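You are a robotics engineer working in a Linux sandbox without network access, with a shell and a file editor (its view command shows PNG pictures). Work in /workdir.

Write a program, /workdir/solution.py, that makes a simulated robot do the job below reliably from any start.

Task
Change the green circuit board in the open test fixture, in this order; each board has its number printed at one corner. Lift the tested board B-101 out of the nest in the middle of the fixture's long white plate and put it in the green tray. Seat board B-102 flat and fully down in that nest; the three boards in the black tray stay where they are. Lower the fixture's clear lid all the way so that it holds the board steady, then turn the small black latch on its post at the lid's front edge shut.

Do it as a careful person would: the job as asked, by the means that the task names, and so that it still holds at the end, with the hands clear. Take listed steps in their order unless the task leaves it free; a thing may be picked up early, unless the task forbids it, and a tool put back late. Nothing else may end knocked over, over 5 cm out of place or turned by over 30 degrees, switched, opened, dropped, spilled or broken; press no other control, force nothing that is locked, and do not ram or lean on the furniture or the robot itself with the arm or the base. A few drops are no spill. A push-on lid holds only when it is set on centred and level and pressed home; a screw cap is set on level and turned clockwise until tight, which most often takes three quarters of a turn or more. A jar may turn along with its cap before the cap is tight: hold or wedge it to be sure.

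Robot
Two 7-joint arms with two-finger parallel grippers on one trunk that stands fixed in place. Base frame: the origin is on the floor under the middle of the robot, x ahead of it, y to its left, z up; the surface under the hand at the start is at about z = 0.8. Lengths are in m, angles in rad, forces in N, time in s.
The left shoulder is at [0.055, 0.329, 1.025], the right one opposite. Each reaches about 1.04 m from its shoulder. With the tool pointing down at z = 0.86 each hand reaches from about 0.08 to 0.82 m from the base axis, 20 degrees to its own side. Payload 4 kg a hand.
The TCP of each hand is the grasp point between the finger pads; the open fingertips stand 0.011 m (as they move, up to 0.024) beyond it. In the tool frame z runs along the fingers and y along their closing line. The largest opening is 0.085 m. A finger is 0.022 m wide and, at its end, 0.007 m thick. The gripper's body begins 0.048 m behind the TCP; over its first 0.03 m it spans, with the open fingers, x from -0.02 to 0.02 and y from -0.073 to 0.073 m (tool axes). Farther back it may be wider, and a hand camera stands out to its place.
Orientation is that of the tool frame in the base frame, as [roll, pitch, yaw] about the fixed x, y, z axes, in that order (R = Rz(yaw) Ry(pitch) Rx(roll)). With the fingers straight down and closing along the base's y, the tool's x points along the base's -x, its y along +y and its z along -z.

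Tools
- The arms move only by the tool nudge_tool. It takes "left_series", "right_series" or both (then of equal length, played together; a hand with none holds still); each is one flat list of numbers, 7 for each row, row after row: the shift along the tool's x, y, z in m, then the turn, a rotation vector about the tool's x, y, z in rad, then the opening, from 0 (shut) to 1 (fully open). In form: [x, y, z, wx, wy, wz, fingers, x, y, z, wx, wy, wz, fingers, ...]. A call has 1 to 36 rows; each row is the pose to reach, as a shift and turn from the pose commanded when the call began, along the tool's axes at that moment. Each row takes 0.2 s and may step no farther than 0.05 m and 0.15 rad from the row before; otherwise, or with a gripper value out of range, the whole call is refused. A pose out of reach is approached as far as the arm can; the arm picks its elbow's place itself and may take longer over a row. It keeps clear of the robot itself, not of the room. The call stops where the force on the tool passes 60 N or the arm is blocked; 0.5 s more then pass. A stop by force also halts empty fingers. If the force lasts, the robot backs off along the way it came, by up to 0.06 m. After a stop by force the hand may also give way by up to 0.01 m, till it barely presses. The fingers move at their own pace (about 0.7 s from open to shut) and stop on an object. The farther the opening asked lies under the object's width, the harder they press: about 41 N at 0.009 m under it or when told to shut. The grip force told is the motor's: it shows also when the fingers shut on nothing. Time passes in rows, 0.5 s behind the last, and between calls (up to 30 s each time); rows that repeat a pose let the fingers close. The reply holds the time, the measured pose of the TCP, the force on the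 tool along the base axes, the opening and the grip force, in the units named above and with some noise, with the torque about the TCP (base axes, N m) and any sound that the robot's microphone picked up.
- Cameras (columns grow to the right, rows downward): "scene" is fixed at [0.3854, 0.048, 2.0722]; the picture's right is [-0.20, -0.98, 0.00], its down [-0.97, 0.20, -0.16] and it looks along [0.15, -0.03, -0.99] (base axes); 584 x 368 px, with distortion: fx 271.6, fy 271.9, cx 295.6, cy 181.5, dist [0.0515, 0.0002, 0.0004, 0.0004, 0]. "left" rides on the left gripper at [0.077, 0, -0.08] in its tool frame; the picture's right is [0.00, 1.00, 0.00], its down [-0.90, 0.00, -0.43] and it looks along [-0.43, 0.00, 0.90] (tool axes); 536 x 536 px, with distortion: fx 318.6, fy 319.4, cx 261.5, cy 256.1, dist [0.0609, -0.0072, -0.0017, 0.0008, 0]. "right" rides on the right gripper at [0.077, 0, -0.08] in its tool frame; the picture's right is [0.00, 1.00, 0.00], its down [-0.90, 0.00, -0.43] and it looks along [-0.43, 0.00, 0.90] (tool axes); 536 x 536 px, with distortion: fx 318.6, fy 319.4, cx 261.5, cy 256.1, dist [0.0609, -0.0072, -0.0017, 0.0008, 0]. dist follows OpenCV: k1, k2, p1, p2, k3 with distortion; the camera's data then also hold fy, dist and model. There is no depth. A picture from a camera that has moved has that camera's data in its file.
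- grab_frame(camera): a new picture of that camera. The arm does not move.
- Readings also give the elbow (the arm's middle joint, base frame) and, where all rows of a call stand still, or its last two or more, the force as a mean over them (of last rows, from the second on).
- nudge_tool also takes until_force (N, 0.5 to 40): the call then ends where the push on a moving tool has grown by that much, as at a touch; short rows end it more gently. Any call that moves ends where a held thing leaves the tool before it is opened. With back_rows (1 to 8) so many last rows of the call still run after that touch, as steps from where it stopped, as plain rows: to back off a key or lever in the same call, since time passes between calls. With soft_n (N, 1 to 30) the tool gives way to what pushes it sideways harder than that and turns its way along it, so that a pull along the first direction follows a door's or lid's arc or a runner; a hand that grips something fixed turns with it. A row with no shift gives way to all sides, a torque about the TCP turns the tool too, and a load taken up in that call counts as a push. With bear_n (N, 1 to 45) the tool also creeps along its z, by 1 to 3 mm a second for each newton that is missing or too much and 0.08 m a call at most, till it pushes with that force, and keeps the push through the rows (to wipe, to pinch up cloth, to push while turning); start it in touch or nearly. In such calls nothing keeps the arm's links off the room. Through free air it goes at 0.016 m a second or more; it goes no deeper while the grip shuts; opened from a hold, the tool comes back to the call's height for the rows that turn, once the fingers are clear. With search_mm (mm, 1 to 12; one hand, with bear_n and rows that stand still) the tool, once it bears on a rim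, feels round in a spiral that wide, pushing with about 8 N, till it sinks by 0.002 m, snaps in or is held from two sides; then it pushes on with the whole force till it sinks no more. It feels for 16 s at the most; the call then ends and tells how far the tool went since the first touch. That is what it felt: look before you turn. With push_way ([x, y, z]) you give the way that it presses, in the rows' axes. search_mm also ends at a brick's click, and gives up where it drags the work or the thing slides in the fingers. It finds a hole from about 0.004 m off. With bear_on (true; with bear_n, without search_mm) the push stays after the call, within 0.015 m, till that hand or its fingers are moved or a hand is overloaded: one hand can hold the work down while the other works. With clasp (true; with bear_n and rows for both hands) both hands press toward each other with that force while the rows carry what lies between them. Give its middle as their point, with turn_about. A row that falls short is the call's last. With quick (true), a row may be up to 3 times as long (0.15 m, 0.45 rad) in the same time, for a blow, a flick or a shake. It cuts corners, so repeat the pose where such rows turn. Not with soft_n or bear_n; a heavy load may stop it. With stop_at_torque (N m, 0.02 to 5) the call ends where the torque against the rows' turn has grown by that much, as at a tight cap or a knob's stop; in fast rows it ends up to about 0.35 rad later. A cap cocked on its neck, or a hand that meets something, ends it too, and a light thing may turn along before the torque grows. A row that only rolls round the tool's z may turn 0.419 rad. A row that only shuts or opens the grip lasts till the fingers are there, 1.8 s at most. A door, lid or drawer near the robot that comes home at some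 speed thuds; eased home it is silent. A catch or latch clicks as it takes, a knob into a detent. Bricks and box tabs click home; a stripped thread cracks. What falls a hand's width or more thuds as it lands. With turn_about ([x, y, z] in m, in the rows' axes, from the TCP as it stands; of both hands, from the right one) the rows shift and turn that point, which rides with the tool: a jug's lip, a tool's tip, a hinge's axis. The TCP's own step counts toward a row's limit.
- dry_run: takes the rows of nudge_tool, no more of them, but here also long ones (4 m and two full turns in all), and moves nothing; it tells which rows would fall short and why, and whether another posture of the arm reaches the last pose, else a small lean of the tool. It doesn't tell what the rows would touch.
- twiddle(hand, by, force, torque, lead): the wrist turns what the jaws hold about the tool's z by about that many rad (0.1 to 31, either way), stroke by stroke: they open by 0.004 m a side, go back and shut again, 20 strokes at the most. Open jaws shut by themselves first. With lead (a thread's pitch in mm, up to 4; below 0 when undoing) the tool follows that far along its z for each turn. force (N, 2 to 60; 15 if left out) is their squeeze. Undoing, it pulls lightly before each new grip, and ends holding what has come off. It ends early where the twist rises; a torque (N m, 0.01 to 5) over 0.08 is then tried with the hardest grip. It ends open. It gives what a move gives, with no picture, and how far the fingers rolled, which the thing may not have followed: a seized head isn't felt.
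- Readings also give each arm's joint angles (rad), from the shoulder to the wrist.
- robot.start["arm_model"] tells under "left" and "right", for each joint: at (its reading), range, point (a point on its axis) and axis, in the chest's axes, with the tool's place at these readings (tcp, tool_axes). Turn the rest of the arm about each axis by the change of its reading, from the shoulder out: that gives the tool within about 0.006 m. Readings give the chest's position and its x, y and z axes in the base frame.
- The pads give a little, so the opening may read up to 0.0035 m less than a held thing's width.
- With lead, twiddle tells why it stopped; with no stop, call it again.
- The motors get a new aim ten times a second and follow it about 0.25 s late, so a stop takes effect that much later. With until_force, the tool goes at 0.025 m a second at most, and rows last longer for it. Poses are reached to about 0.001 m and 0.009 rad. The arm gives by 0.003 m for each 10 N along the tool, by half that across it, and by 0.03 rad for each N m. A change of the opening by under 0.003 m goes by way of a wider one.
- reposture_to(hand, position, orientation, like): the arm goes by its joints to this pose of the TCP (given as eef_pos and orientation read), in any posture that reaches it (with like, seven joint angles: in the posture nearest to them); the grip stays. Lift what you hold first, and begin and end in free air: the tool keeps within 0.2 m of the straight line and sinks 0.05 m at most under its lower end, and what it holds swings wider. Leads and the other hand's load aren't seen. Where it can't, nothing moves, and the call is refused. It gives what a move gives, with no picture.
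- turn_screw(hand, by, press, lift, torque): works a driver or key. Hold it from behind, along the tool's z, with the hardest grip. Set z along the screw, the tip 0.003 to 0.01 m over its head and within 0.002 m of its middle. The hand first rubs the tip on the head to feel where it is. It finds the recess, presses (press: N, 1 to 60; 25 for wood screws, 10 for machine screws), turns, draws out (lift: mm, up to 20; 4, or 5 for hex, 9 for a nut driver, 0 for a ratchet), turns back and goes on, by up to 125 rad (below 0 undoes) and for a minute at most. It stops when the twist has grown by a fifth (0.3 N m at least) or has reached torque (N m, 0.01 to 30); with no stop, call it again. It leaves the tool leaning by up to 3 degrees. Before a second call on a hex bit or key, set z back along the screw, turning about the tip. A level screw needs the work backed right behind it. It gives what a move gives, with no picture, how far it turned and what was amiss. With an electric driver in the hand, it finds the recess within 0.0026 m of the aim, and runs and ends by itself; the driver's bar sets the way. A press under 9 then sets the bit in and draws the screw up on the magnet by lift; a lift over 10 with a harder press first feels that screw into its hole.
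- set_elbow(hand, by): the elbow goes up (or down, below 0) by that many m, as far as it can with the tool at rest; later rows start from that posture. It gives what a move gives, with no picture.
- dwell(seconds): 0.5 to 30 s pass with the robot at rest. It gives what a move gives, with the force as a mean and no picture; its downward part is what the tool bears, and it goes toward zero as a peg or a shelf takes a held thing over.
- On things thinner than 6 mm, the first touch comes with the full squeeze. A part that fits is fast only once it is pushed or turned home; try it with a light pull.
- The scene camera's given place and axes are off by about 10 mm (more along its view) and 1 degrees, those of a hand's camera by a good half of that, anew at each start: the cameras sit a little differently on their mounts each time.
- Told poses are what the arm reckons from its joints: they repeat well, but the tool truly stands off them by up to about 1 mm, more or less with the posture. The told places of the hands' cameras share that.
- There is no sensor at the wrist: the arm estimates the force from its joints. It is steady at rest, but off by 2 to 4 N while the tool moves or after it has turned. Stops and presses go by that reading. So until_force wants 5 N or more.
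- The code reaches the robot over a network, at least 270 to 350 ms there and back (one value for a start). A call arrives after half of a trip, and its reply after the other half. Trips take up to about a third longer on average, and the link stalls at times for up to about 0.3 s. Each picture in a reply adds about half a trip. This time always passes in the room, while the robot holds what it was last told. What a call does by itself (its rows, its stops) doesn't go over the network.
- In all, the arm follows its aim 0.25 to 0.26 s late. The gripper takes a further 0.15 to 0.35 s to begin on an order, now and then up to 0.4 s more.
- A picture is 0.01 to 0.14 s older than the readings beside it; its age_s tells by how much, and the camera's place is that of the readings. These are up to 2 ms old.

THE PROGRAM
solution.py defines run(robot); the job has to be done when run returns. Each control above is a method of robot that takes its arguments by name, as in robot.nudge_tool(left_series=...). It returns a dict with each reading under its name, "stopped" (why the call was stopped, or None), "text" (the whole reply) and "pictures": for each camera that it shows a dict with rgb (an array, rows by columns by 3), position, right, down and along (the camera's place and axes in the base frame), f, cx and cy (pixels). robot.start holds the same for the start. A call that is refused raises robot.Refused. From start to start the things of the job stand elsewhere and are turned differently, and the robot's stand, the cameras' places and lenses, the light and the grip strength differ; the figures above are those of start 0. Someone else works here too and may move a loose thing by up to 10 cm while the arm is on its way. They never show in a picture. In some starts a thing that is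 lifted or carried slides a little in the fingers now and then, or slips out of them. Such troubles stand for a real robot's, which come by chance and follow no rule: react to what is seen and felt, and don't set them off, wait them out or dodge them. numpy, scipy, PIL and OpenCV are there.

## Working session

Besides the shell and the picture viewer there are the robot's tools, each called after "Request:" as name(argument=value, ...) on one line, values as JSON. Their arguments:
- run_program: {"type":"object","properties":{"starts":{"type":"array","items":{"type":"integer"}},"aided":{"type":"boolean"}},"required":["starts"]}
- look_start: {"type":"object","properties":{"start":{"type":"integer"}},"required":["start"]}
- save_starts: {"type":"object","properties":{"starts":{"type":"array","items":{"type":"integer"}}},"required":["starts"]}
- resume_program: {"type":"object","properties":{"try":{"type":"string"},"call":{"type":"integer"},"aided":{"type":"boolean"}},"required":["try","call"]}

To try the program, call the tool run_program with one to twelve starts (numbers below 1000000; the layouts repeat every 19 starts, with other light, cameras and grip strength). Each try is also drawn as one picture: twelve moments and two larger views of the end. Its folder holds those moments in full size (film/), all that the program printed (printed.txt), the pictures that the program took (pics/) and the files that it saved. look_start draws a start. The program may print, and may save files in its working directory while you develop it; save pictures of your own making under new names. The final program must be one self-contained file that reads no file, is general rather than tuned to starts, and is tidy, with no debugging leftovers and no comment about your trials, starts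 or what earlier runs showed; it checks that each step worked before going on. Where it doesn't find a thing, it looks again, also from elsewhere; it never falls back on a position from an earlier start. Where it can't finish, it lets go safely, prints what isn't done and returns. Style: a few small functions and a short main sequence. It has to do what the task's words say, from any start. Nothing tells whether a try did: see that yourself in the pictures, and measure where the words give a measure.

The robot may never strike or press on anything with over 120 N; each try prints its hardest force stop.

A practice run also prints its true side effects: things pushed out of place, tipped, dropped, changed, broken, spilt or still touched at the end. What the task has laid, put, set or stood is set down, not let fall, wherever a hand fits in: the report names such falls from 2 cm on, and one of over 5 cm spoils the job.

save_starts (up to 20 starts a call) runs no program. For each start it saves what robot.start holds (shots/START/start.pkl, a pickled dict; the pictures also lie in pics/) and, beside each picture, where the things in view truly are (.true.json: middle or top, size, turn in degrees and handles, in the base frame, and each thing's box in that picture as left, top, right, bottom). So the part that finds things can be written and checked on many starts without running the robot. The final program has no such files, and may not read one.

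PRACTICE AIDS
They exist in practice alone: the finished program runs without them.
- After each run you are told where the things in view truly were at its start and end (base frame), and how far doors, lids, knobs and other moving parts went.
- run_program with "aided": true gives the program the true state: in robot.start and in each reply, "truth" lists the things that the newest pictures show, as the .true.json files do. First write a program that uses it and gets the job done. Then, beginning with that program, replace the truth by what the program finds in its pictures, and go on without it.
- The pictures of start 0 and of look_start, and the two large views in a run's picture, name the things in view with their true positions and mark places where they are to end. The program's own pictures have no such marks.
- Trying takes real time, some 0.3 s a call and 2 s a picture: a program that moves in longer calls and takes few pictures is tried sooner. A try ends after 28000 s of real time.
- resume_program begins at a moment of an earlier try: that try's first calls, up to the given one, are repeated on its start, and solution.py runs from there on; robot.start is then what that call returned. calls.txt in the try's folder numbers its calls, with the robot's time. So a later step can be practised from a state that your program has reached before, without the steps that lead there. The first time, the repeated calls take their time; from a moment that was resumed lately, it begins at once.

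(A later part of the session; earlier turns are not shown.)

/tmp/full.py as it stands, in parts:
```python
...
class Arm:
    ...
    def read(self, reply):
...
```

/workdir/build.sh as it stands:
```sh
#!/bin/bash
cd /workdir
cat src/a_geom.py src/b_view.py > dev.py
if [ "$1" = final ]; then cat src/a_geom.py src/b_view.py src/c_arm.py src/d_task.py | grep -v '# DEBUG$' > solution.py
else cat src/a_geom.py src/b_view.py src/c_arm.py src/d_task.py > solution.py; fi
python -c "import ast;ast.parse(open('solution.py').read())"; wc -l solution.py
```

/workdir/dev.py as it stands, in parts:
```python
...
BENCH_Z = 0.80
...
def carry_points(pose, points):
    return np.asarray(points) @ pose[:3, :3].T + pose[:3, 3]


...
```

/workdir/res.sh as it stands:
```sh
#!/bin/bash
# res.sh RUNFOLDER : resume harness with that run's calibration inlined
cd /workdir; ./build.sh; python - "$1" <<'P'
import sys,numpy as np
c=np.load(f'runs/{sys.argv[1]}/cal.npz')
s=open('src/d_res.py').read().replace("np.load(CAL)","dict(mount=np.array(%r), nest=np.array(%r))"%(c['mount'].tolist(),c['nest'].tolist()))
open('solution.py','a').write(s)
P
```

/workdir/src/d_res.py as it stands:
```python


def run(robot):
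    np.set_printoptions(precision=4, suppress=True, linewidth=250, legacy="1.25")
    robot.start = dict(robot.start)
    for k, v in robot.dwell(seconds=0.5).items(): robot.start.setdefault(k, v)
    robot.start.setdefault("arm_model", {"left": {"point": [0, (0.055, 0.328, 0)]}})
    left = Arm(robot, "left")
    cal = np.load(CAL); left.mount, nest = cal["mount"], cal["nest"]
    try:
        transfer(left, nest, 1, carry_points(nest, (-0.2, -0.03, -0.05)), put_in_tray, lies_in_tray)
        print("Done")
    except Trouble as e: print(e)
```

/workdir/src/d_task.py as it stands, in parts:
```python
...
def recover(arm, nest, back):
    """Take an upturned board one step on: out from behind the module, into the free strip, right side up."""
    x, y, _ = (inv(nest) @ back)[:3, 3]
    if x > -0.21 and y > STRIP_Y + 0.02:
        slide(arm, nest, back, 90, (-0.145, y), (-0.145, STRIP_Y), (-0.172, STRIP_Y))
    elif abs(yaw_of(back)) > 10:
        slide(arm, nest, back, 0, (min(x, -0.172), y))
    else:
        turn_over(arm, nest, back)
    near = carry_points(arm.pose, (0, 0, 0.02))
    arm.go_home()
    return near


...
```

```bash
cd /workdir && cut -c1-170 runs/021_start2/log.txt | head -60
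```

```text
l 194.3 5 [0.5591 0.0976 1.0463] miss [ 0.6 -0.8 -0. ] yaw 0 F [2.3, 1.0, -0.6] 0.0849 [ 1.   0.4  0.6  1.6 -0.   0.9 -0.4]
   rectangle [0.094 0.072] 0.96 (array([0.6321, 0.1411, 0.818 ]), -66)
l 198.8 10 [0.6144 0.1321 0.8778] miss [ 0.7 -1.  -0.1] yaw 27 F [1.4, -0.7, -2.1] 0.0539 [ 1.3  0.9  1.   1.8 -0.   0.3 -1.1]
l 201.7 14 [0.6144 0.1321 0.8228] miss [ 0.3 -0.8 23.6] yaw 27 F [-2.0, -0.2, 3.1] 0.0539 [ 1.3  1.   0.9  1.8 -0.1  0.3 -1.1] stopped in row 10 (left hand): the force on
l 206.0 17 [ 0.6009 -0.0187  0.8464] miss [ 2.4 -1.2 -6.8] yaw 3 F [2.1, -0.1, 7.1] 0.0539 [ 1.3  1.   0.8  1.7 -0.   0.1 -1. ]
l 208.3 7 [ 0.6033 -0.0199  1.1   ] miss [ -1.   -0.4 -11.4] yaw 3 F [0.0, -1.0, 0.8] 0.0539 [ 1.4  0.6  0.9  1.5  0.1  0.7 -0.8]
left home [0.5602 0.1205 1.1197] [ 0.559  0.265  0.058  1.405  0.218  1.091 -0.572]
l 215.2 8 [ 0.5842 -0.0188  1.0216] miss [-1.8 -0.4 -0.3] yaw 0 F [0.0, -0.4, 1.4] 0.0849 [ 0.8  0.6  0.1  1.3  0.3  1.  -0.8]
   rectangle [0.094 0.072] 0.97 (array([0.6165, 0.0034, 0.818 ]), -87)
l 219.4 8 [ 0.5975 -0.0023  0.8778] miss [-2.4 -0.  -0.2] yaw 17 F [-0.4, -1.9, 0.7] 0.0539 [ 1.2  0.8  0.6  1.6  0.7  0.5 -1.7]
l 222.6 14 [ 0.5975 -0.0023  0.8228] miss [-2.2 -0.3 17.6] yaw 17 F [-1.3, 1.5, 0.8] 0.0539 [ 1.2  0.9  0.6  1.6  0.7  0.4 -1.8] stopped in row 12 (left hand): the force 
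l 224.8 7 [ 0.6014 -0.0223  0.8404] miss [ 2.7 -0.2 -0.5] yaw 14 F [2.8, 1.2, 7.8] 0.0539 [ 1.2  0.9  0.6  1.6  0.7  0.4 -1.7]
l 227.2 7 [ 0.6041 -0.0225  1.1   ] miss [-0.5 -0.5 -5.1] yaw 14 F [1.0, 2.2, 0.3] 0.0539 [ 1.1  0.6  0.4  1.3  0.5  1.  -1.3]
left home [0.56   0.1205 1.1196] [ 0.557  0.265  0.058  1.403  0.216  1.093 -0.562]
l 234.5 8 [ 0.5846 -0.0189  1.0218] miss [-0.1 -0.5  1.1] yaw 0 F [1.3, 0.8, 0.1] 0.0849 [ 0.8  0.6  0.1  1.3  0.3  1.  -0.8]
   rectangle [0.094 0.072] 0.99 (array([ 0.6233, -0.0159,  0.818 ]), -90)
l 238.7 8 [ 0.604  -0.0115  0.8778] miss [-1.1 -1.3  0.4] yaw -13 F [0.5, 1.1, 0.7] 0.0539 [ 1.2  0.8  0.7  1.9  0.7 -0.1 -1.3]
l 242.1 14 [ 0.604  -0.0115  0.8228] miss [-0.7 -1.5 17.6] yaw -13 F [0.0, 0.8, 1.3] 0.0539 [ 1.2  0.9  0.7  1.9  0.6 -0.2 -1.3] stopped in row 12 (left hand): the force 
l 244.7 9 [ 0.6062 -0.0294  0.8404] miss [ 0.6  0.4 -0.7] yaw 43 F [-0.9, -1.4, 10.3] 0.0542 [ 1.2  1.2  0.8  1.1  0.1  1.1 -1.7]
l 247.8 7 [ 0.6068 -0.029   1.1   ] miss [ 0.6  1.2 -6.5] yaw 43 F [-1.6, -1.1, 0.0] 0.0539 [ 1.1  0.9  0.8  0.6  0.2  1.6 -1.4]
left home [0.5601 0.1195 1.1194] [ 0.555  0.269  0.056  1.4    0.215  1.094 -0.562]
l 255.6 8 [ 0.5838 -0.0191  1.0215] miss [0.5 0.1 1.2] yaw 0 F [-0.1, -0.5, 1.0] 0.0849 [ 0.8  0.6  0.1  1.3  0.3  1.  -0.8]
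   rectangle [0.094 0.072] 0.96 (array([ 0.6183, -0.0183,  0.818 ]), -39)
l 259.8 7 [ 0.5985 -0.0167  0.8778] miss [0.7 0.7 1. ] yaw -4 F [0.8, -1.3, 0.2] 0.0539 [ 1.2  0.8  0.7  1.8  0.7  0.1 -1.5]
l 263.2 14 [ 0.5985 -0.0167  0.8228] miss [ 0.9  1.2 17.4] yaw -4 F [0.2, 0.9, 1.7] 0.0539 [ 1.3  0.9  0.8  1.8  0.7 -0.  -1.5] stopped in row 12 (left hand): the force o
l 265.2 6 [ 0.602  -0.0295  0.8402] miss [ 0.  -1.1 -0.1] yaw 35 F [-1.4, 1.9, 7.2] 0.0542 [ 1.2  1.1  0.6  1.2  0.3  0.9 -1.7]
l 268.3 7 [ 0.602  -0.0306  1.1   ] miss [ 0.  -0.8 -6.9] yaw 35 F [-1.9, -1.2, 1.1] 0.0539 [ 1.2  0.8  0.6  0.9  0.3  1.4 -1.4]
left home [0.56   0.1193 1.1196] [ 0.593  0.269  0.103  1.398  0.201  1.098 -0.56 ]
l 275.8 8 [ 0.5803 -0.0223  1.0219] miss [-1.2  0.6  0.9] yaw 0 F [-0.1, 0.4, 1.1] 0.0849 [ 0.8  0.5  0.1  1.3  0.3  1.  -0.8]
   rectangle [0.094 0.072] 0.97 (array([ 0.619 , -0.0215,  0.818 ]), -3)
l 279.6 8 [ 0.5891 -0.0199  0.869 ] miss [-0.7  0.3  0.8] yaw -3 F [0.0, -0.7, 0.2] 0.0849 [ 1.6  1.1  1.1  1.9  0.7 -0.2 -1.8]
l 282.4 10 [ 0.5891 -0.0199  0.824 ] miss [-0.9  0.3  0.6] yaw -3 F [-0.2, 1.3, -0.3] 0.0849 [ 1.6  1.2  1.1  1.9  0.6 -0.3 -1.8]
l 284.6 1 [ 0.5891 -0.0199  0.824 ] miss [-1.1  0.6  0.6] yaw -3 F [-0.2, 1.2, 0.8] 0.0719 [ 1.6  1.2  1.1  1.9  0.6 -0.3 -1.8]
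l 288.1 3 [ 0.5391 -0.0199  0.909 ] miss [-1.2  0.9  0.4] yaw -3 F [-0.4, 0.7, -0.1] 0.0719 [ 1.7  0.9  1.1  2.  -0.  -0.1 -1. ]
l 295.5 24 [ 0.5391 -0.0199  0.909 ] miss [-0.9  1.1  1.1] yaw -76 F [-2.6, -0.2, 0.1] 0.0719 [ 1.7  0.9  1.1  2.   0.  -0.1  0. ]
l 303.0 24 [ 0.5391 -0.0199  0.909 ] miss [-0.8  0.2  0.3] yaw -133 F [-4.3, 1.8, 5.2] 0.0719 [ 1.7  0.9  1.1  2.   0.1 -0.1  1.4]
l 307.7 15 [ 0.5391 -0.0199  0.909 ] miss [-1.4  1.   1. ] yaw 177 F [-2.5, 2.1, 5.4] 0.0719 [ 1.7  0.9  1.1  2.   0.2 -0.1  2. ]
l 311.9 16 [ 0.5791 -0.0199  0.864 ] miss [-3.4  0.2  5.8] yaw 177 F [0.6, 0.3, 3.8] 0.0719 [ 1.5  1.   1.   2.   0.  -0.1  2.1] stopped in row 16 (left hand): the force 
l 313.4 1 [ 0.5757 -0.0197  0.8698] miss [-0.8  0.6 -0.8] yaw 177 F [-1.0, 0.9, 0.7] 0.0849 [ 1.5  1.   1.   2.   0.  -0.1  2.1]
l 315.6 6 [ 0.5749 -0.0191  1.1   ] miss [ 1.4 -0.1 -0.3] yaw 176 F [-0.8, 0.2, -0.4] 0.0849 [1.6 0.5 1.1 1.7 0.2 0.4 2.3]
left home [0.5603 0.1201 1.1201] [ 0.586  0.267  0.099  1.398  0.197  1.098 -0.546]
l 327.9 8 [ 0.5578 -0.0198  1.0534] miss [ 0.8 -0.1 -0. ] yaw 0 F [1.5, -2.3, -3.8] 0.0849 [ 0.8  0.5  0.   1.3  0.3  1.1 -0.9]
   rectangle [0.094 0.072] 0.5 None
   at [ 0.5728 -0.0127  0.8781] 94.7 35.0 [0.1, 0.57, 0.18]
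   dry [ 0.5856 -0.0146  0.9814] 95 left hand would fall short: row 13, 14, 15, 16 (row 13: joint 6 at its end (1 is at the shoulder); short by 0.007 m and 0.0 rad; no cl
   dry [ 0.5856 -0.0146  0.9814] 95 left hand would fall short: row 16, 17, 18, 19, 20 (row 16: joint 6, 7 at its end (1 is at the shoulder); short by 0.001 m and 0.192 r
   dry [ 0.5871 -0.033   0.9714] 95 left hand would fall short: row 13, 14, 15, 16 (row 13: joint 6 at its end (1 is at the shoulder); short by 0.05 m and 0.087 rad; no c
   dry [ 0.5871 -0.033   0.9714] 95 left hand would fall short: row 16, 17, 18, 19, 20 (row 16: joint 6, 7 at its end (1 is at the shoulder); short by 0.003 m and 0.122 r
l 337.4 24 [ 0.5262 -0.0028  0.9874] miss [ 0.7 -0.6  0.2] yaw 95 F [1.3, -1.9, -2.6] 0.0849 [ 0.8  0.9  0.4  0.8 -0.1  1.7 -2.2]
l 338.9 3 [0.5837 0.0087 0.9874] miss [0.7 0.6 0.5] yaw 95 F [1.7, -0.4, -1.6] 0.0849 [ 0.7  0.9  0.3  0.6 -0.1  1.7 -2.2]
   at [ 0.5708 -0.0076  0.8713] 86.3 30.6 [0.1, 0.17, 0.16]
   at [ 0.5679 -0.0007  0.8731] -7.0 17.2 [0.05, 0.03, 0.15]
   at [ 0.5696 -0.0093  0.8585] 80.4 30.5 [0.03, 0.03, 0.04]
   at [0.4088 0.0902 0.8669] -87.7 22.1 [0.01, 0.04, 0.01]
   at [0.5656 0.012  0.9   ] 78.3 32.5 [0.07, 0.09, 0.12]
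   at [ 0.5615 -0.0074  0.8613] 84.3 32.2 [0.07, 0.07, 0.08]
   at [0.5668 0.0096 0.8706] 75.5 17.9 [0.0, 0.06, 0.18]
   at [ 0.5617 -0.0102  0.8545] 85.0 17.7 [0.12, 0.08, 0.11]
   at [ 0.5616 -0.0099  0.8552] 84.6 18.1 [0.09, 0.11, 0.1]
   at [0.3924 0.099  0.8264] -98.4 6.6 [0.03, 0.02, 0.04]
```

```bash
cd /workdir && cut -c1-150 runs/021_start2/log.txt | tail -n +60 | grep -v "^   at.*\[0\.[0-2][0-9]*, 0\.[0-2][0-9]*, 0\.[0-2][0-9]*\]" | grep -v dry | head -50; ls runs/021_start2/pics | grep png | tr '\n' ' '
```

```text
   at [ 0.5665 -0.0193  0.8002] 85.3 0.1 [0.99]
l 355.0 24 [ 0.44   -0.02    0.8861] miss [ 1.  -0.5 -0.2] yaw -13 F [3.0, -2.4, -4.1] 0.0849 [ 0.9  0.5  0.1  1.9  0.6  0.5 -1.2]
l 359.8 20 [0.5873 0.0487 0.8861] miss [ 0.5 -0.4  0.6] yaw -95 F [3.8, -0.8, -2.9] 0.0849 [-0.2  1.1 -1.1  1.3  0.6  1.   0.9]
   at [ 0.5663 -0.0201  0.8005] 85.2 0.1 [1.0]
   digit [0.7361 0.4208 0.5862]
l 368.2 24 [ 0.44   -0.02    0.8861] miss [ 0.5 -1.   0.4] yaw 7 F [2.9, -1.4, -3.9] 0.0849 [ 1.1  0.5  0.1  1.8  0.5  0.7 -1.5]
l 372.9 19 [ 0.5667 -0.0124  0.9599] miss [0.5 0.3 0.5] yaw 85 F [2.6, -0.1, -0.9] 0.0849 [ 0.8  0.9  0.3  0.8 -0.1  1.6 -2. ]
   rectangle [0.17 0.15] 0.2 None
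l 376.5 6 [ 0.5563 -0.0196  0.8651] miss [ 1.  -0.2  0.5] yaw 85 F [1.7, -1.2, -3.7] 0.062 [ 0.9  1.1  0.4  0.7  0.   1.6 -2.2]
   before grip [ 0.5658 -0.0198  0.8004] 85.3 0.1 0.95
l 378.8 4 [ 0.5559 -0.0194  0.85  ] miss [ 0.8 -0.1  0.3] yaw 85 F [0.6, -1.2, -0.8] 0.062 [ 0.9  1.1  0.4  0.7  0.   1.6 -2.2]
l 380.3 3 [ 0.5559 -0.0194  0.85  ] miss [ 0.7 -0.2  0.4] yaw 85 F [0.3, -2.5, -2.0] 0.062 [ 0.9  1.1  0.4  0.7  0.   1.6 -2.2]
l 381.8 3 [ 0.5559 -0.0194  0.85  ] miss [0.  0.2 0.4] yaw 85 F [-0.3, -1.0, -1.0] 0.062 [ 0.9  1.1  0.4  0.7  0.   1.6 -2.2]
l 383.6 5 [ 0.5558 -0.0194  0.83  ] miss [ 0.1  0.3 -0.1] yaw 85 F [2.6, -0.5, -1.0] 0.062 [ 0.9  1.2  0.4  0.7  0.   1.6 -2.2]
l 385.9 1 [ 0.5558 -0.0194  0.83  ] miss [0.3 0.2 0.4] yaw 85 F [1.9, 0.2, -1.0] 0.0459 [ 0.9  1.2  0.4  0.7  0.   1.6 -2.2]
l 387.5 4 [ 0.5561 -0.0192  0.8554] miss [ 0.1  0.4 -0.6] yaw 85 F [1.5, 0.2, -2.2] 0.0459 [ 0.9  1.1  0.4  0.7  0.   1.6 -2.2]
   at [ 0.5659 -0.0197  0.8252] 85.2 0.6 [0.9]
   held moved [ 0.3312 -0.1816 -0.5756] -0.1 0.1
   rectangle [0.17 0.15] 0.92 (array([ 0.3212, -0.333 ,  0.822 ]), 6)
l 394.9 24 [ 0.3963 -0.1303  0.8785] miss [-0.4  0.7 -0.2] yaw 6 F [1.6, -0.9, -2.9] 0.0459 [ 1.2  0.7  0.1  1.5  0.5  0.8 -1.5]
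l 397.4 8 [ 0.3197 -0.3232  0.8805] miss [-1.1  0.8 -0.5] yaw 6 F [2.4, -0.8, -1.9] 0.0459 [ 1.4  1.1  0.1  0.7  0.4  1.4 -1.5]
   at [ 0.3197 -0.3323  0.8501] 5.8 0.4 [0.89]
   held moved [-0.09    0.0256 -0.2181] 0.1 0.2
   rectangle [0.17 0.15] 0.51 (array([ 0.3232, -0.3272,  0.822 ]), 9)
   at [ 0.3198 -0.3323  0.8502] 5.9 0.4 [0.89]
   held moved [ 0.0018 -0.0007  0.0026] 0.0 0.0
l 400.7 5 [ 0.3198 -0.3233  0.8458] miss [-0.3  1.  -0.3] yaw 6 F [2.2, -0.4, -1.2] 0.0459 [ 1.4  1.1  0.1  0.7  0.4  1.3 -1.6]
l 402.2 3 [ 0.3198 -0.3233  0.8458] miss [-0.3  0.1 -0.5] yaw 6 F [2.5, 0.0, -2.1] 0.0459 [ 1.4  1.1  0.1  0.7  0.4  1.3 -1.6]
   at [ 0.321  -0.333   0.8152] 5.8 0.3 [0.89]
   held moved [ 0.0016 -0.0446  0.0372] -0.0 0.2
l 404.3 3 [ 0.3198 -0.3234  0.8458] miss [-0.3  0.1 -0.4] yaw 6 F [1.7, -0.3, -2.4] 0.0459 [ 1.4  1.1  0.1  0.7  0.4  1.3 -1.6]
l 406.6 7 [ 0.3198 -0.3234  0.8328] miss [ 0.1 -0.6  1.8] yaw 6 F [-0.1, 0.3, 3.6] 0.0459 [ 1.4  1.1  0.1  0.7  0.4  1.3 -1.6]
   at [ 0.3213 -0.3339  0.8044] 5.8 0.3 [0.89]
   held moved [0.0132 0.0269 0.0203] 0.0 0.1
l 408.7 1 [ 0.3198 -0.3234  0.8328] miss [-0.3  0.1 -0.1] yaw 6 F [-0.7, -0.6, 0.2] 0.062 [ 1.4  1.1  0.1  0.7  0.4  1.3 -1.6]
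l 411.6 3 [ 0.3195 -0.3233  0.8727] miss [-0.6  0.1 -1.2] yaw 5 F [1.3, -1.2, -0.1] 0.062 [ 1.2  1.2 -0.5  0.7  0.9  1.5 -1.7]
l 423.5 24 [ 0.44   -0.02    0.8727] miss [-0.7  0.2  1.3] yaw -69 F [2.2, 0.7, 2.1] 0.0853 [-0.1  0.8 -1.1  1.9  1.1  0.6 -0.4]
l 429.2 24 [ 0.3489 -0.1646  0.9257] miss [-0.6 -0.   0.1] yaw -180 F [2.3, 2.8, 1.4] 0.0853 [ 0.5  1.2 -1.4  1.   1.   1.7  1.6]
l 431.9 8 [ 0.2426 -0.3333  0.9875] miss [-0.7 -0.8 -0.6] yaw -180 F [1.7, 3.6, 4.2] 0.0853 [ 1.3  1.2 -1.2  0.2  1.2  1.9  1.7]
   rectangle [0.094 0.072] 0.5 None
   at [ 0.3216 -0.3348  0.8037] 5.7 0.5 [0.94]
l 439.4 24 [ 0.44   -0.02    0.8899] miss [-0.6  0.4  1.2] yaw -118 F [2.9, 2.3, 0.9] 0.0853 [-0.2  1.2 -1.5  1.6  0.9  1.1  0.8]
l 445.2 24 [ 0.4012 -0.1298  0.8899] miss [-0.8  0.1  0.5] yaw 6 F [0.3, -0.9, -1.4] 0.0853 [ 0.8  0.8 -0.6  1.5  0.9  1.1 -1.9]
l 447.9 9 [ 0.3237 -0.3495  0.8899] miss [-0.6 -0.5 -0.3] yaw 6 F [1.8, -0.2, 1.4] 0.0853 [ 1.3  1.2 -0.5  0.4  0.9  1.6 -1.6]
   at [ 0.3215 -0.3338  0.8047] 5.8 0.1 [0.98]
   digit [0.7365 0.4139 0.6056]
l 460.0 24 [ 0.44   -0.02    0.8899] miss [-1.   0.3  1.9] yaw -60 F [1.6, 0.7, 1.9] 0.0853 [-0.   0.7 -1.   1.9  1.   0.6 -0.5]
l 465.7 24 [ 0.3728 -0.143   0.9145] miss [-0.6 -0.1  1. ] yaw -174 F [3.0, 2.1, 3.5] 0.0853 [ 0.4  1.2 -1.5  1.1  1.   1.7  1.5]
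l 468.5 9 [ 0.2652 -0.3397  0.9538] miss [-1.  -0.2 -0.6] yaw -174 F [-0.5, 3.6, 2.5] 0.0853 [ 1.3  1.2 -1.1  0.1  1.2  1.8  1.7]
   rectangle [0.17 0.15] 0.76 (array([ 0.3196, -0.328 ,  0.822 ]), 6)
140_left.png 143_left.png 154_left.png 164_left.png 175_left.png 185_left.png 204_left.png 213_left.png 222_left.png 231_left.png 234_left.png 241_left.png 243_scene.png 247_left.png 248_left.png 251_left.png 254_left.png 276_left.png 282_left.png 302_left.png 
```

View /workdir/runs/021_start2/film.png

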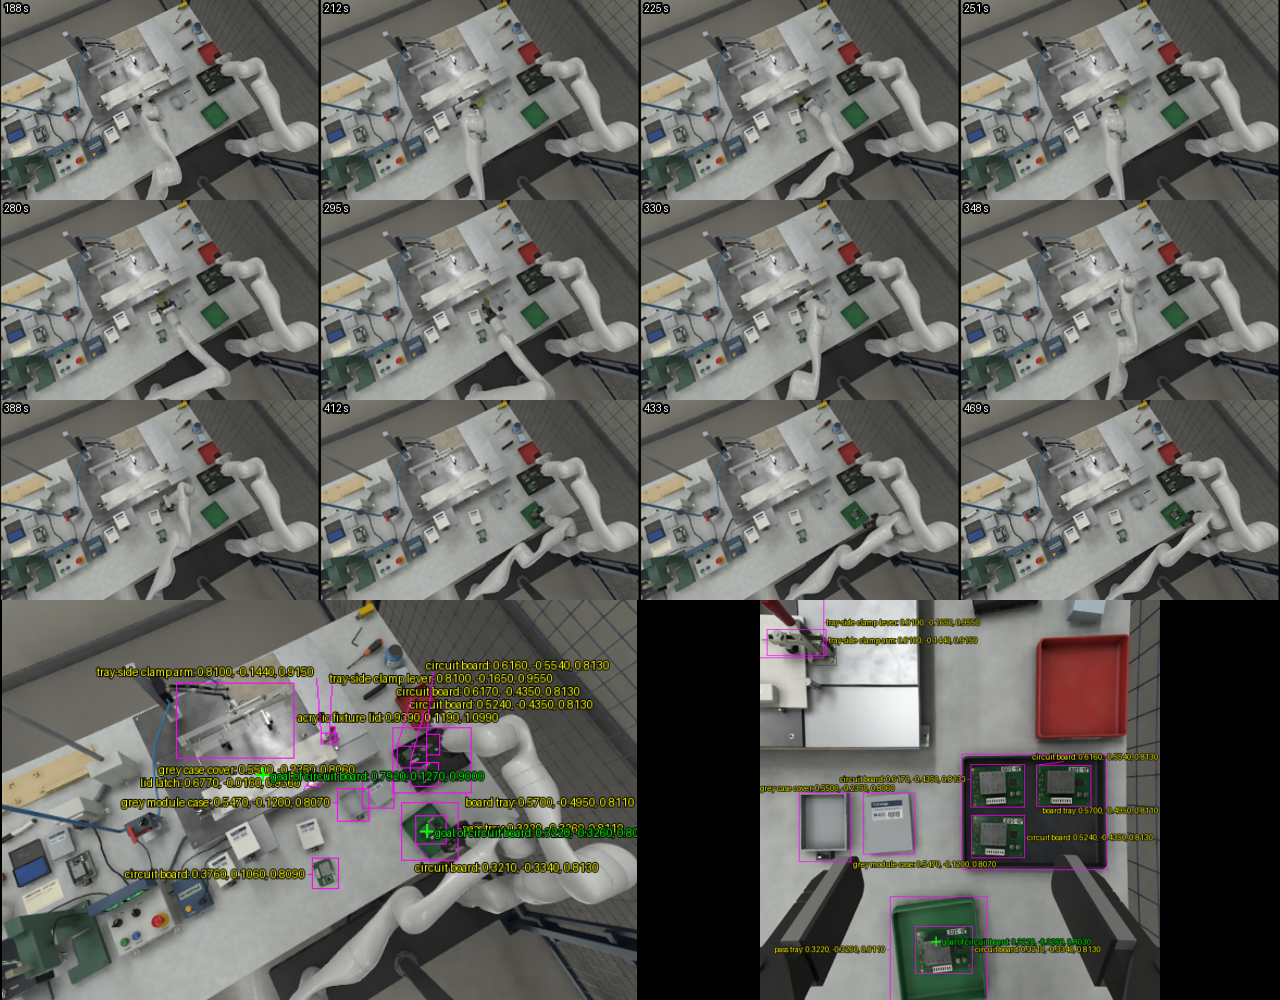

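```bash
cd /workdir && python - <<'E'
s=open('src/d_task.py').read()
s=s.replace("    near = carry_points(arm.pose, (0, 0, 0.02))\n","    near = np.r_[arm.pose[:2, 3], BENCH_Z]\n")
open('src/d_task.py','w').write(s)
E
./res.sh 017_start10
```

```text
919 solution.py
```

Request:
resume_program(try="017_start10", call=42)

```text
start 10: the program ran to its end; ended at 311 s after 123 calls; force stops 0; side effects: none; picture: runs/022_start10/film.png
truly, at the start (base frame, m): circuit board middle [0.742, 0.077, 0.909], turned 90.0 degrees; green tray top [0.3, -0.3, 0.803], turned 28.0 degrees; circuit board middle [0.33, 0.087, 0.809], turned 107.0 degrees; board nest top [0.742, 0.077, 0.9], turned 90.0 degrees; acrylic fixture lid middle [0.889, 0.069, 1.099], turned to 72.0 degrees (shut 0.0, open 72.0); lid latch middle [0.627, -0.066, 0.936], turned to 90.0 degrees (shut 0.0, open 90.0); module cover middle [0.548, 0.249, 0.979], turned 90.0 degrees; electronics module middle [0.54, 0.249, 0.971], turned 90.0 degrees; grey case cover middle [0.5, -0.285, 0.806], turned 94.0 degrees; programming plug middle [0.45, 0.495, 0.847], turned 90.0 degrees; tray-side clamp lever middle [0.76, -0.215, 0.955], turned to -0.0 degrees (shut 0.0, open 58.0); module cover middle [0.52, 0.385, 0.818], turned 93.0 degrees; circuit board middle [0.474, -0.485, 0.813], turned 87.0 degrees; electronics module middle [0.512, 0.385, 0.81], turned 93.0 degrees; circuit board middle [0.567, -0.485, 0.813], turned 93.0 degrees; grey module case middle [0.497, -0.17, 0.807], turned 90.0 degrees
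truly, at the end (base frame, m): circuit board middle [0.3, -0.3, 0.813], turned 30.0 degrees; green tray top [0.3, -0.3, 0.803], turned 28.0 degrees; circuit board middle [0.33, 0.087, 0.809], turned 107.0 degrees; board nest top [0.742, 0.077, 0.9], turned 90.0 degrees; acrylic fixture lid middle [0.889, 0.069, 1.099], turned to 72.0 degrees (shut 0.0, open 72.0); lid latch middle [0.627, -0.066, 0.936], turned to 90.0 degrees (shut 0.0, open 90.0); pass tray middle [0.3, -0.3, 0.811], turned 28.0 degrees; grey case cover middle [0.5, -0.285, 0.806], turned 94.0 degrees; grey module case middle [0.497, -0.17, 0.807], turned 90.0 degrees; tray-side clamp lever middle [0.76, -0.215, 0.955], turned to -0.0 degrees (shut 0.0, open 58.0); circuit board middle [0.474, -0.485, 0.813], turned 87.0 degrees; tray-side clamp arm middle [0.76, -0.194, 0.915], turned to 0.0 degrees (shut 0.0, open 90.0); circuit board middle [0.567, -0.485, 0.813], turned 93.0 degrees; board tray middle [0.52, -0.545, 0.811], turned 90.0 degrees; module cover middle [0.488, 0.038, 0.818], turned 83.0 degrees; electronics module middle [0.479, 0.039, 0.81], turned 83.0 degrees
truly, parts that move: acrylic fixture lid turns from 0 (shut) to 72 (open) degrees: 72 at the start, 72 to 72 on the way, 72 at the end; lid latch turns from 0 (shut) to 90 (open) degrees: 90 at the start, 90 to 90 on the way, 90 at the end; tray-side clamp lever turns from 0 (shut) to 58 (open) degrees: -0 at the start, -0 to -0 on the way, -0 at the end; tray-side clamp arm turns from 0 (shut) to 90 (open) degrees: 0 at the start, 0 to 0 on the way, 0 at the end; flash button slides from 0 (shut) to 4 (open) mm: -0 at the start, -0 to -0 on the way, -0 at the end; sprung pressure fingers slides from 0 (shut) to 3 (open)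 mm: -0 at the start, -0 to -0 on the way, -0 at the end; console-side clamp lever turns from 0 (shut) to 58 (open) degrees: -0 at the start, -0 to -0 on the way, -0 at the end; console-side clamp arm turns from 0 (shut) to 90 (open) degrees: 0 at the start, 0 to 0 on the way, 0 at the end
Done
```

```bash
cd /workdir && grep -v "^   at\|dry\|home" runs/022_start10/log.txt | cut -c1-150 | head -50; ./res.sh 017_start5
```

```text
l 71.2 4 [0.5096 0.0475 1.0459] miss [ 0.  -0.5 -0.2] yaw 0 F [3.0, 1.2, 0.1] 0.0851 [ 1.3  0.4  0.7  1.6  0.   0.9 -0.6]
   rectangle [0.094 0.072] 0.92 (array([0.5887, 0.0395, 0.818 ]), 84)
l 75.1 8 [0.5694 0.0354 0.8778] miss [ 0.1 -0.5 -0.2] yaw 12 F [0.7, -0.6, -0.4] 0.054 [ 1.4  0.9  0.9  1.9 -0.   0.2 -1.1]
l 78.0 14 [0.5694 0.0354 0.8228] miss [ 0.6 -1.1 23.5] yaw 12 F [0.8, 1.4, 2.1] 0.054 [ 1.4  0.9  0.9  1.9 -0.   0.2 -1.1] stopped in row 10 (left han
l 81.0 11 [ 0.5522 -0.0741  0.8463] miss [ 2.1 -0.2 -7.1] yaw 18 F [4.7, 1.1, 7.1] 0.0543 [ 1.5  1.1  1.   1.5 -0.1  0.6 -1.3]
l 84.0 7 [ 0.5543 -0.0743  1.1   ] miss [ -1.    0.3 -12.5] yaw 18 F [2.0, 2.1, 0.3] 0.054 [ 1.5  0.8  1.1  1.2  0.   1.1 -1.1]
l 92.2 10 [ 0.521  -0.0738  0.9956] miss [ 0.7 -0.3  1.8] yaw 0 F [0.8, 1.2, 0.0] 0.0851 [ 0.9  0.6  0.1  1.3  0.4  1.  -1. ]
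   rectangle [0.094 0.072] 0.97 (array([ 0.5682, -0.0476,  0.818 ]), 84)
l 96.0 7 [ 0.5488 -0.0517  0.8778] miss [ 0.3 -0.3  1.8] yaw 12 F [2.0, 0.4, -0.9] 0.054 [ 1.3  0.8  0.5  1.6  0.7  0.6 -1.8]
l 99.3 14 [ 0.5488 -0.0517  0.8228] miss [ 0.8 -0.1 17.1] yaw 12 F [-1.1, 1.3, 2.6] 0.054 [ 1.3  0.9  0.5  1.6  0.7  0.5 -1.9] stopped in row 12 (left
l 101.3 6 [ 0.5522 -0.0741  0.8399] miss [ 2.9 -0.4 -0.5] yaw 18 F [2.9, 0.8, 8.4] 0.0543 [ 1.3  1.   0.5  1.5  0.6  0.7 -1.8]
l 104.3 7 [ 0.5551 -0.0745  1.1   ] miss [-0.6  0.2 -6.4] yaw 18 F [-1.8, 0.3, 2.1] 0.054 [ 1.2  0.6  0.4  1.2  0.6  1.2 -1.4]
l 112.4 10 [ 0.5218 -0.074   0.9956] miss [0.3 0.3 1.9] yaw 0 F [-2.7, 0.3, 2.2] 0.0851 [ 0.9  0.6  0.1  1.3  0.4  1.  -1. ]
   rectangle [0.094 0.072] 1.0 (array([ 0.5669, -0.0692,  0.818 ]), -90)
l 116.5 8 [ 0.5476 -0.0647  0.8778] miss [-1.1 -0.2  1.2] yaw -13 F [-0.4, 0.6, 0.0] 0.054 [ 1.4  0.8  0.7  1.9  0.9  0.  -1.6]
l 119.8 14 [ 0.5476 -0.0647  0.8228] miss [-0.4 -0.2 17.1] yaw -13 F [-1.0, 0.9, 1.7] 0.054 [ 1.4  0.9  0.8  1.9  0.8 -0.1 -1.6] stopped in row 12 (le
l 122.5 9 [ 0.5524 -0.0827  0.8399] miss [-0.2 -0.1 -0.4] yaw 43 F [-1.8, 1.9, 8.9] 0.0543 [ 1.3  1.2  0.6  1.   0.3  1.2 -1.8]
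l 125.5 7 [ 0.5522 -0.0828  1.1   ] miss [ 0.  -0.3 -6.6] yaw 43 F [-2.0, -0.3, 0.5] 0.054 [ 1.2  1.   0.6  0.5  0.3  1.7 -1.5]
l 134.0 11 [ 0.5189 -0.0823  0.9956] miss [-0.2 -0.8  1.1] yaw 0 F [-2.3, -1.5, 0.1] 0.0851 [ 0.9  0.6  0.1  1.3  0.3  1.  -1. ]
   rectangle [0.094 0.072] 0.98 (array([ 0.5682, -0.0711,  0.818 ]), -39)
l 137.8 7 [ 0.5485 -0.0695  0.8778] miss [-1.1  0.2  1. ] yaw -4 F [-0.5, -0.4, 0.0] 0.054 [ 1.3  0.8  0.6  1.8  0.9  0.3 -1.7]
l 141.0 14 [ 0.5485 -0.0695  0.8228] miss [-0.4 -0.3 17.2] yaw -4 F [-0.7, 0.8, 2.2] 0.054 [ 1.4  0.9  0.7  1.8  0.9  0.1 -1.8] stopped in row 12 (lef
l 143.1 6 [ 0.5519 -0.0823  0.84  ] miss [ 0.9 -0.7 -0.5] yaw 35 F [-0.1, 1.6, 9.5] 0.0543 [ 1.3  1.1  0.5  1.2  0.4  1.  -1.8]
l 146.1 7 [ 0.5528 -0.083   1.1   ] miss [-0.2 -0.3 -6.6] yaw 35 F [1.9, -0.5, 0.9] 0.054 [ 1.2  0.8  0.5  0.8  0.4  1.5 -1.5]
l 154.3 10 [ 0.5195 -0.0825  0.9956] miss [0.2 0.4 2. ] yaw 0 F [-0.9, 0.5, -0.1] 0.0851 [ 0.9  0.6  0.1  1.3  0.4  1.  -1.1]
   rectangle [0.094 0.072] 0.98 (array([ 0.5667, -0.0734,  0.818 ]), -6)
l 158.0 8 [ 0.5369 -0.0703  0.869 ] miss [-0.2  0.1  2.1] yaw -6 F [-0.6, -0.6, 0.3] 0.0851 [ 1.7  1.1  1.1  1.9  0.9 -0.1 -2. ]
l 160.9 10 [ 0.5369 -0.0703  0.824 ] miss [ 0.6 -0.1  2.1] yaw -6 F [0.0, -0.4, 0.9] 0.0851 [ 1.7  1.2  1.1  1.9  0.8 -0.2 -2. ]
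l 163.1 1 [ 0.5369 -0.0703  0.824 ] miss [ 0.5 -0.   2.2] yaw -6 F [0.5, -0.6, 0.8] 0.072 [ 1.7  1.2  1.1  1.9  0.8 -0.2 -2. ]
l 169.3 3 [ 0.4869 -0.0703  0.909 ] miss [0.3 0.4 1.9] yaw -6 F [0.8, -0.1, -1.0] 0.072 [ 1.6  0.7  0.7  2.  -1.6 -0.3  0.6]
l 175.7 24 [ 0.4869 -0.0703  0.909 ] miss [0.3 1.  1.2] yaw 67 F [-0.1, 1.8, 0.6] 0.072 [ 1.6  0.8  0.8  2.  -1.6 -0.3 -0.5]
l 181.3 24 [ 0.4869 -0.0703  0.909 ] miss [ 0.5 -0.   1.7] yaw 124 F [-1.0, -0.3, 0.4] 0.072 [ 1.6  0.8  0.7  2.  -1.6 -0.3 -1.9]
l 185.2 15 [ 0.4869 -0.0703  0.909 ] miss [0.3 0.6 1.7] yaw 174 F [-1.6, 2.1, 1.7] 0.072 [ 1.7  0.8  0.8  2.  -1.6 -0.3 -2.5]
l 189.6 16 [ 0.5269 -0.0703  0.864 ] miss [-1.1  0.4  4.9] yaw 174 F [-0.2, 0.9, 1.4] 0.072 [ 1.5  0.9  0.7  1.9 -1.3 -0.3 -2.8] stopped in row 16 (le
l 191.1 1 [ 0.5258 -0.0699  0.8689] miss [-0.6  0.1 -1.1] yaw 174 F [-0.1, 0.7, 1.1] 0.0851 [ 1.5  0.9  0.7  1.9 -1.3 -0.3 -2.8]
l 193.5 6 [ 0.5252 -0.0698  1.1   ] miss [-1.   0.6 -0.7] yaw 174 F [-0.5, 0.7, -0.7] 0.0848 [ 1.3  0.4  0.3  1.7 -2.1 -0.7 -1.6]
l 204.3 10 [ 0.4919 -0.0693  0.9956] miss [-1.   0.2 -0.5] yaw 0 F [1.3, -1.7, -0.3] 0.0848 [ 1.   0.5  0.1  1.4  0.4  1.  -1.1]
   rectangle [0.094 0.072] 0.5 None
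l 213.0 24 [ 0.44   -0.02    0.8863] miss [-0.5  1.6 -0.4] yaw -105 F [-0.4, -0.7, 1.0] 0.0851 [-0.1  0.9 -1.1  1.7  0.6  0.8  0.8]
l 215.8 10 [ 0.5644 -0.0034  0.8863] miss [-1.1  0.8 -0.7] yaw -105 F [0.5, -2.6, -0.5] 0.0851 [-0.1  1.1 -1.1  1.3  0.6  1.1  1. ]
   digit [0.7708 0.4143 0.6083]
l 222.5 24 [ 0.44   -0.02    0.8863] miss [-1.   0.8 -0.1] yaw -21 F [3.0, -1.8, -1.4] 0.0851 [ 0.8  0.5 -0.   1.9  0.6  0.4 -1. ]
l 228.0 22 [ 0.522  -0.0996  0.9563] miss [-1.3  1.  -0.4] yaw 75 F [1.6, -1.4, -2.8] 0.0848 [ 0.9  1.2  0.4  0.2  0.   2.  -2.1]
   rectangle [0.17 0.15] 0.2 None
l 231.5 6 [ 0.5213 -0.0647  0.8653] miss [-1.   1.3 -0.2] yaw 75 F [3.4, -2.9, -0.4] 0.0619 [ 1.   1.1  0.4  0.8  0.   1.5 -2.1]
   before grip [ 0.5311 -0.0686  0.8029] 75.6 9.3 0.03
l 238.1 24 [ 0.4978 -0.0667  0.9963] miss [-1.2  0.8 -0.2] yaw 0 F [0.3, -3.0, -0.8] 0.0851 [ 1.   0.5  0.1  1.4  0.4  1.  -1.1]
   rectangle [0.094 0.072] 0.5 None
l 244.4 21 [ 0.4703 -0.0605  0.8858] miss [-1.6  1.5 -0.9] yaw 75 F [3.4, -1.4, -0.6] 0.0848 [ 1.1  1.   0.4  1.   0.1  1.5 -2.2]
   digit [0.8577 0.4447 0.6089]
919 solution.py
```

Request:
resume_program(try="017_start5", call=174)

```text
start 5: the program ran to its end; ended at 430 s after 70 calls; force stops 0; side effects: none; picture: runs/023_start5/film.png
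truly, at the start (base frame, m): circuit board middle [0.742, 0.227, 0.909], turned 90.0 degrees; green tray top [0.223, -0.248, 0.803], turned 4.0 degrees; circuit board middle [0.325, 0.238, 0.809], turned -27.0 degrees; board nest top [0.742, 0.227, 0.9], turned 90.0 degrees; acrylic fixture lid middle [0.889, 0.219, 1.099], turned to 72.0 degrees (shut 0.0, open 72.0); lid latch middle [0.627, 0.084, 0.936], turned to 90.0 degrees (shut 0.0, open 90.0); module cover middle [0.548, 0.399, 0.979], turned 90.0 degrees; electronics module middle [0.54, 0.399, 0.971], turned 90.0 degrees; circuit board middle [0.474, -0.335, 0.813], turned 87.0 degrees; board tray middle [0.52, -0.395, 0.811], turned 90.0 degrees; module cover middle [0.505, 0.185, 0.818], turned 86.0 degrees; pass tray middle [0.223, -0.248, 0.811], turned 4.0 degrees; circuit board middle [0.567, -0.335, 0.813], turned 93.0 degrees; electronics module middle [0.497, 0.186, 0.81], turned 86.0 degrees; circuit board middle [0.566, -0.454, 0.813], turned 89.0 degrees; module cover middle [0.52, 0.535, 0.818], turned 93.0 degrees
truly, at the end (base frame, m): circuit board middle [0.225, -0.248, 0.813], turned 6.0 degrees; green tray top [0.223, -0.248, 0.803], turned 4.0 degrees; circuit board middle [0.325, 0.238, 0.809], turned -27.0 degrees; board nest top [0.742, 0.227, 0.9], turned 90.0 degrees; acrylic fixture lid middle [0.889, 0.219, 1.099], turned to 72.0 degrees (shut 0.0, open 72.0); lid latch middle [0.627, 0.084, 0.936], turned to 90.0 degrees (shut 0.0, open 90.0); pass tray middle [0.223, -0.248, 0.811], turned 4.0 degrees; circuit board middle [0.474, -0.335, 0.813], turned 87.0 degrees; grey case cover middle [0.5, -0.135, 0.806], turned 94.0 degrees; circuit board middle [0.567,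 -0.335, 0.813], turned 93.0 degrees; board tray middle [0.52, -0.395, 0.811], turned 90.0 degrees; circuit board middle [0.566, -0.454, 0.813], turned 89.0 degrees; grey module case middle [0.497, -0.02, 0.807], turned 90.0 degrees; reject tray middle [0.735, -0.48, 0.811], turned 90.0 degrees; tray-side clamp lever middle [0.76, -0.065, 0.955], turned to -0.0 degrees (shut 0.0, open 58.0); tray-side clamp arm middle [0.76, -0.044, 0.915], turned to 0.0 degrees (shut 0.0, open 90.0)
truly, parts that move: acrylic fixture lid turns from 0 (shut) to 72 (open) degrees: 72 at the start, 72 to 72 on the way, 72 at the end; lid latch turns from 0 (shut) to 90 (open) degrees: 90 at the start, 90 to 90 on the way, 90 at the end; tray-side clamp lever turns from 0 (shut) to 58 (open) degrees: -0 at the start, -0 to -0 on the way, -0 at the end; sprung pressure fingers slides from 0 (shut) to 3 (open) mm: -0 at the start, -0 to -0 on the way, -0 at the end; tray-side clamp arm turns from 0 (shut) to 90 (open) degrees: 0 at the start, 0 to 0 on the way, 0 at the end; console-side clamp arm turns from 0 (shut) to 90 (open) degrees: 0 at the start, 0 to 0 on the way, 0 at the end; console-side clamp lever turns from 0 (shut) to 58 (open) degrees: -0 at the start, -0 to -0 on the way, -0 at the end; air cylinder barrel turns from 0 (shut) to -40 (open) degrees: -34.5 at the start, -34.5 to -34.5 on the way, -34.5 at the end
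Done
```

```bash
cd /workdir && grep -v "^   at\|dry\|home" runs/023_start5/log.txt | cut -c1-150 | head -50
```

```text
l 317.5 5 [0.5602 0.1979 1.048 ] miss [-0.1  0.2 -0.4] yaw 0 F [0.0, -1.2, 0.6] 0.0852 [ 0.1  0.4 -0.3  1.4  0.2  1.2 -0.4]
   rectangle [0.094 0.072] 0.5 None
l 322.6 8 [0.5923 0.1866 0.887 ] miss [ 0.5  0.2 -0.2] yaw -1 F [-0.5, -1.3, 0.1] 0.0852 [ 0.3  0.5 -0.1  1.9  0.5  0.4 -0.7]
   digit [-0.1875 -0.056   0.0993]
l 325.6 6 [0.5992 0.2163 0.877 ] miss [1.2 1.3 0.9] yaw 0 F [-1.9, -1.5, 0.2] 0.0852 [ 0.7  0.6  0.6  2.1  0.8 -0.1 -1.1]
   digit [0.717  0.4793 0.6148]
l 328.9 7 [0.5579 0.2019 0.9566] miss [1.4 0.1 0. ] yaw 0 F [-1.2, -0.8, 0.5] 0.0852 [ 0.2  0.3 -0.2  1.9  0.4  0.6 -0.7]
   rectangle [0.17 0.15] 0.2 None
l 332.7 7 [0.5914 0.2116 0.8658] miss [1.2 0.6 0.1] yaw 0 F [-0.7, -1.0, 0.2] 0.0624 [ 0.2  0.5 -0.1  1.9  0.5  0.3 -0.8]
   before grip [0.5918 0.2013 0.8015] -0.5 0.2 0.86
l 334.8 3 [0.5915 0.2114 0.851 ] miss [ 0.9  0.3 -0.2] yaw 0 F [-1.2, -1.6, 0.8] 0.0624 [ 0.3  0.6 -0.   1.9  0.6  0.3 -0.8]
l 336.2 3 [0.5915 0.2114 0.851 ] miss [0.3 0.4 0.2] yaw 0 F [-0.6, -0.6, -0.2] 0.0624 [ 0.2  0.6 -0.   1.9  0.6  0.3 -0.8]
l 338.1 5 [0.5915 0.2113 0.831 ] miss [ 0.4  0.4 -0. ] yaw 0 F [-0.8, 0.3, 0.9] 0.0624 [ 0.3  0.6  0.   1.9  0.6  0.2 -0.8]
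l 340.1 1 [0.5915 0.2113 0.831 ] miss [0.2 0.3 0.2] yaw 0 F [-1.5, -0.2, 0.6] 0.046 [ 0.3  0.6  0.   1.9  0.6  0.2 -0.8]
l 341.8 4 [0.5917 0.2116 0.8562] miss [0.6 0.8 0.3] yaw -1 F [-1.3, -0.5, -1.0] 0.046 [ 0.2  0.6 -0.1  1.9  0.6  0.3 -0.8]
   held moved [ 0.191  -0.1195 -0.6108] 0.0 0.4
   rectangle [0.17 0.15] 0.86 (array([ 0.1937, -0.245 ,  0.822 ]), -87)
l 349.7 24 [ 0.44   -0.02    0.8765] miss [-0.5  0.6  0.9] yaw -30 F [-1.2, -0.7, -1.1] 0.046 [ 0.7  0.5 -0.1  2.   0.6  0.3 -0.9]
l 355.0 22 [ 0.2041 -0.2439  0.8804] miss [-1.4  1.9  0. ] yaw -87 F [0.5, 0.3, 0.2] 0.046 [ 0.8  0.7 -0.7  1.7  0.7  0.5 -0.4]
   held moved [-0.5274  0.0677 -2.8528] -0.4 2.0
   rectangle [0.17 0.15] 0.51 (array([ 0.2227, -0.2508,  0.822 ]), -87)
l 361.8 24 [ 0.44   -0.02    0.8806] miss [-0.9  1.   0.8] yaw -15 F [-0.8, 0.8, 0.0] 0.046 [ 0.9  0.5  0.   1.9  0.6  0.4 -1.1]
l 365.6 15 [ 0.221  -0.2404  0.8832] miss [-1.4  1.9 -0.4] yaw 3 F [0.0, 0.1, 0.1] 0.046 [ 1.6  0.8  0.1  1.3  0.5  1.1 -1.8]
   held moved [-0.1919  0.0218 -0.29  ] 0.1 0.4
   rectangle [0.17 0.15] 0.44 (array([ 0.2247, -0.2488,  0.822 ]), -84)
   held moved [ 0.0244 -0.0001  0.0381] 0.0 0.0
l 369.7 5 [ 0.221  -0.2404  0.8484] miss [-0.8  2.4 -0.1] yaw 3 F [-1.1, 0.3, 1.5] 0.046 [ 1.5  0.9 -0.2  1.3  0.7  1.1 -2. ]
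l 371.8 3 [ 0.221  -0.2404  0.8484] miss [-1.2 -0.2 -0.4] yaw 3 F [0.2, 0.2, 0.0] 0.046 [ 1.3  0.9 -0.4  1.3  0.9  1.2 -2.1]
l 374.5 3 [ 0.221  -0.2404  0.8484] miss [0.1 0.7 0.2] yaw 3 F [-1.0, -0.1, 0.6] 0.046 [ 1.1  1.1 -1.   1.3  1.3  1.6 -2.3]
   held moved [-0.0518 -0.0222 -0.1079] -0.0 0.1
l 376.5 3 [ 0.221  -0.2405  0.8485] miss [ 0.3 -0.3  0.6] yaw 3 F [-1.3, 0.2, 0.3] 0.046 [ 1.1  1.1 -1.   1.3  1.3  1.5 -2.3]
l 378.0 3 [ 0.221  -0.2405  0.8485] miss [ 0.3 -0.3  0.4] yaw 3 F [-1.1, 0.8, 0.6] 0.046 [ 1.1  1.1 -1.   1.3  1.3  1.5 -2.3]
l 379.9 7 [ 0.221  -0.2405  0.8355] miss [-0.1  0.1  7.3] yaw 3 F [0.1, -1.6, -1.0] 0.046 [ 1.1  1.1 -1.   1.3  1.3  1.5 -2.3]
   held moved [-0.0401  0.0233 -0.1062] 0.0 0.1
l 381.9 3 [ 0.2205 -0.2399  0.8579] miss [ 0.4 -0.1  7.6] yaw 3 F [0.3, -1.5, -1.3] 0.046 [ 1.1  1.1 -1.   1.3  1.3  1.6 -2.2]
l 388.6 24 [ 0.44   -0.02    0.8813] miss [ 0.6 -0.1  7.2] yaw -67 F [1.4, -0.8, -1.6] 0.046 [-0.2  1.1 -1.5  1.9  1.4  1.  -0.6]
l 392.5 15 [ 0.2348 -0.2465  0.8836] miss [ 0.5 -0.3  8. ] yaw -84 F [1.4, -0.1, -1.0] 0.046 [ 0.5  1.1 -1.4  1.7  1.4  1.  -0.8]
   held moved [ 0.0555 -0.0377  0.198 ] -0.0 0.3
   rectangle [0.17 0.15] 0.5 (array([ 0.2227, -0.2469,  0.822 ]), -87)
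   held moved [-0.0043  0.0267 -0.0284] -0.0 0.1
l 395.7 5 [ 0.2349 -0.2467  0.8485] miss [ 0.2 -0.1  7.6] yaw -84 F [0.7, 0.2, -1.3] 0.046 [ 0.5  1.1 -1.3  1.7  1.5  0.9 -0.9]
l 397.1 3 [ 0.2349 -0.2467  0.8485] miss [-0.1  0.3  0. ] yaw -84 F [1.7, -0.3, -1.9] 0.046 [ 0.5  1.1 -1.3  1.7  1.5  0.9 -0.9]
   held moved [-0.022  -0.0186 -0.0451] -0.0 0.2
l 399.1 3 [ 0.2348 -0.2466  0.8485] miss [0.1 0.2 0.2] yaw -84 F [1.6, -1.0, -1.7] 0.046 [ 0.5  1.1 -1.3  1.7  1.5  0.9 -0.9]
l 401.4 7 [ 0.2348 -0.2466  0.8355] miss [-0.4  0.1  3.2] yaw -84 F [1.2, 1.7, 4.9] 0.046 [ 0.5  1.2 -1.3  1.8  1.6  0.9 -0.9]
   held moved [-0.0304 -0.0052 -0.0468] -0.0 0.1
l 403.8 1 [ 0.2348 -0.2466  0.8355] miss [-0.6  0.2  3.3] yaw -84 F [0.0, 0.7, 0.9] 0.0616 [ 0.5  1.2 -1.3  1.8  1.6  0.9 -0.9]
l 405.3 3 [ 0.2342 -0.2464  0.8788] miss [-0.1  0.1  0.9] yaw -84 F [-0.6, -0.7, 0.0] 0.0616 [ 0.5  1.1 -1.4  1.7  1.5  1.  -0.8]
l 411.7 24 [ 0.44   -0.02    0.8788] miss [ 0.5 -0.3  1.5] yaw -17 F [-1.5, -1.0, 0.7] 0.0852 [ 0.1  0.9 -1.2  1.9  1.4  1.1 -1.7]
l 415.7 16 [ 0.1914 -0.2488  1.0003] miss [-0.4  0.3  0.3] yaw 0 F [-2.0, 1.3, -0.5] 0.0852 [ 1.1  0.9 -1.1  1.1  1.2  1.7 -2. ]
```

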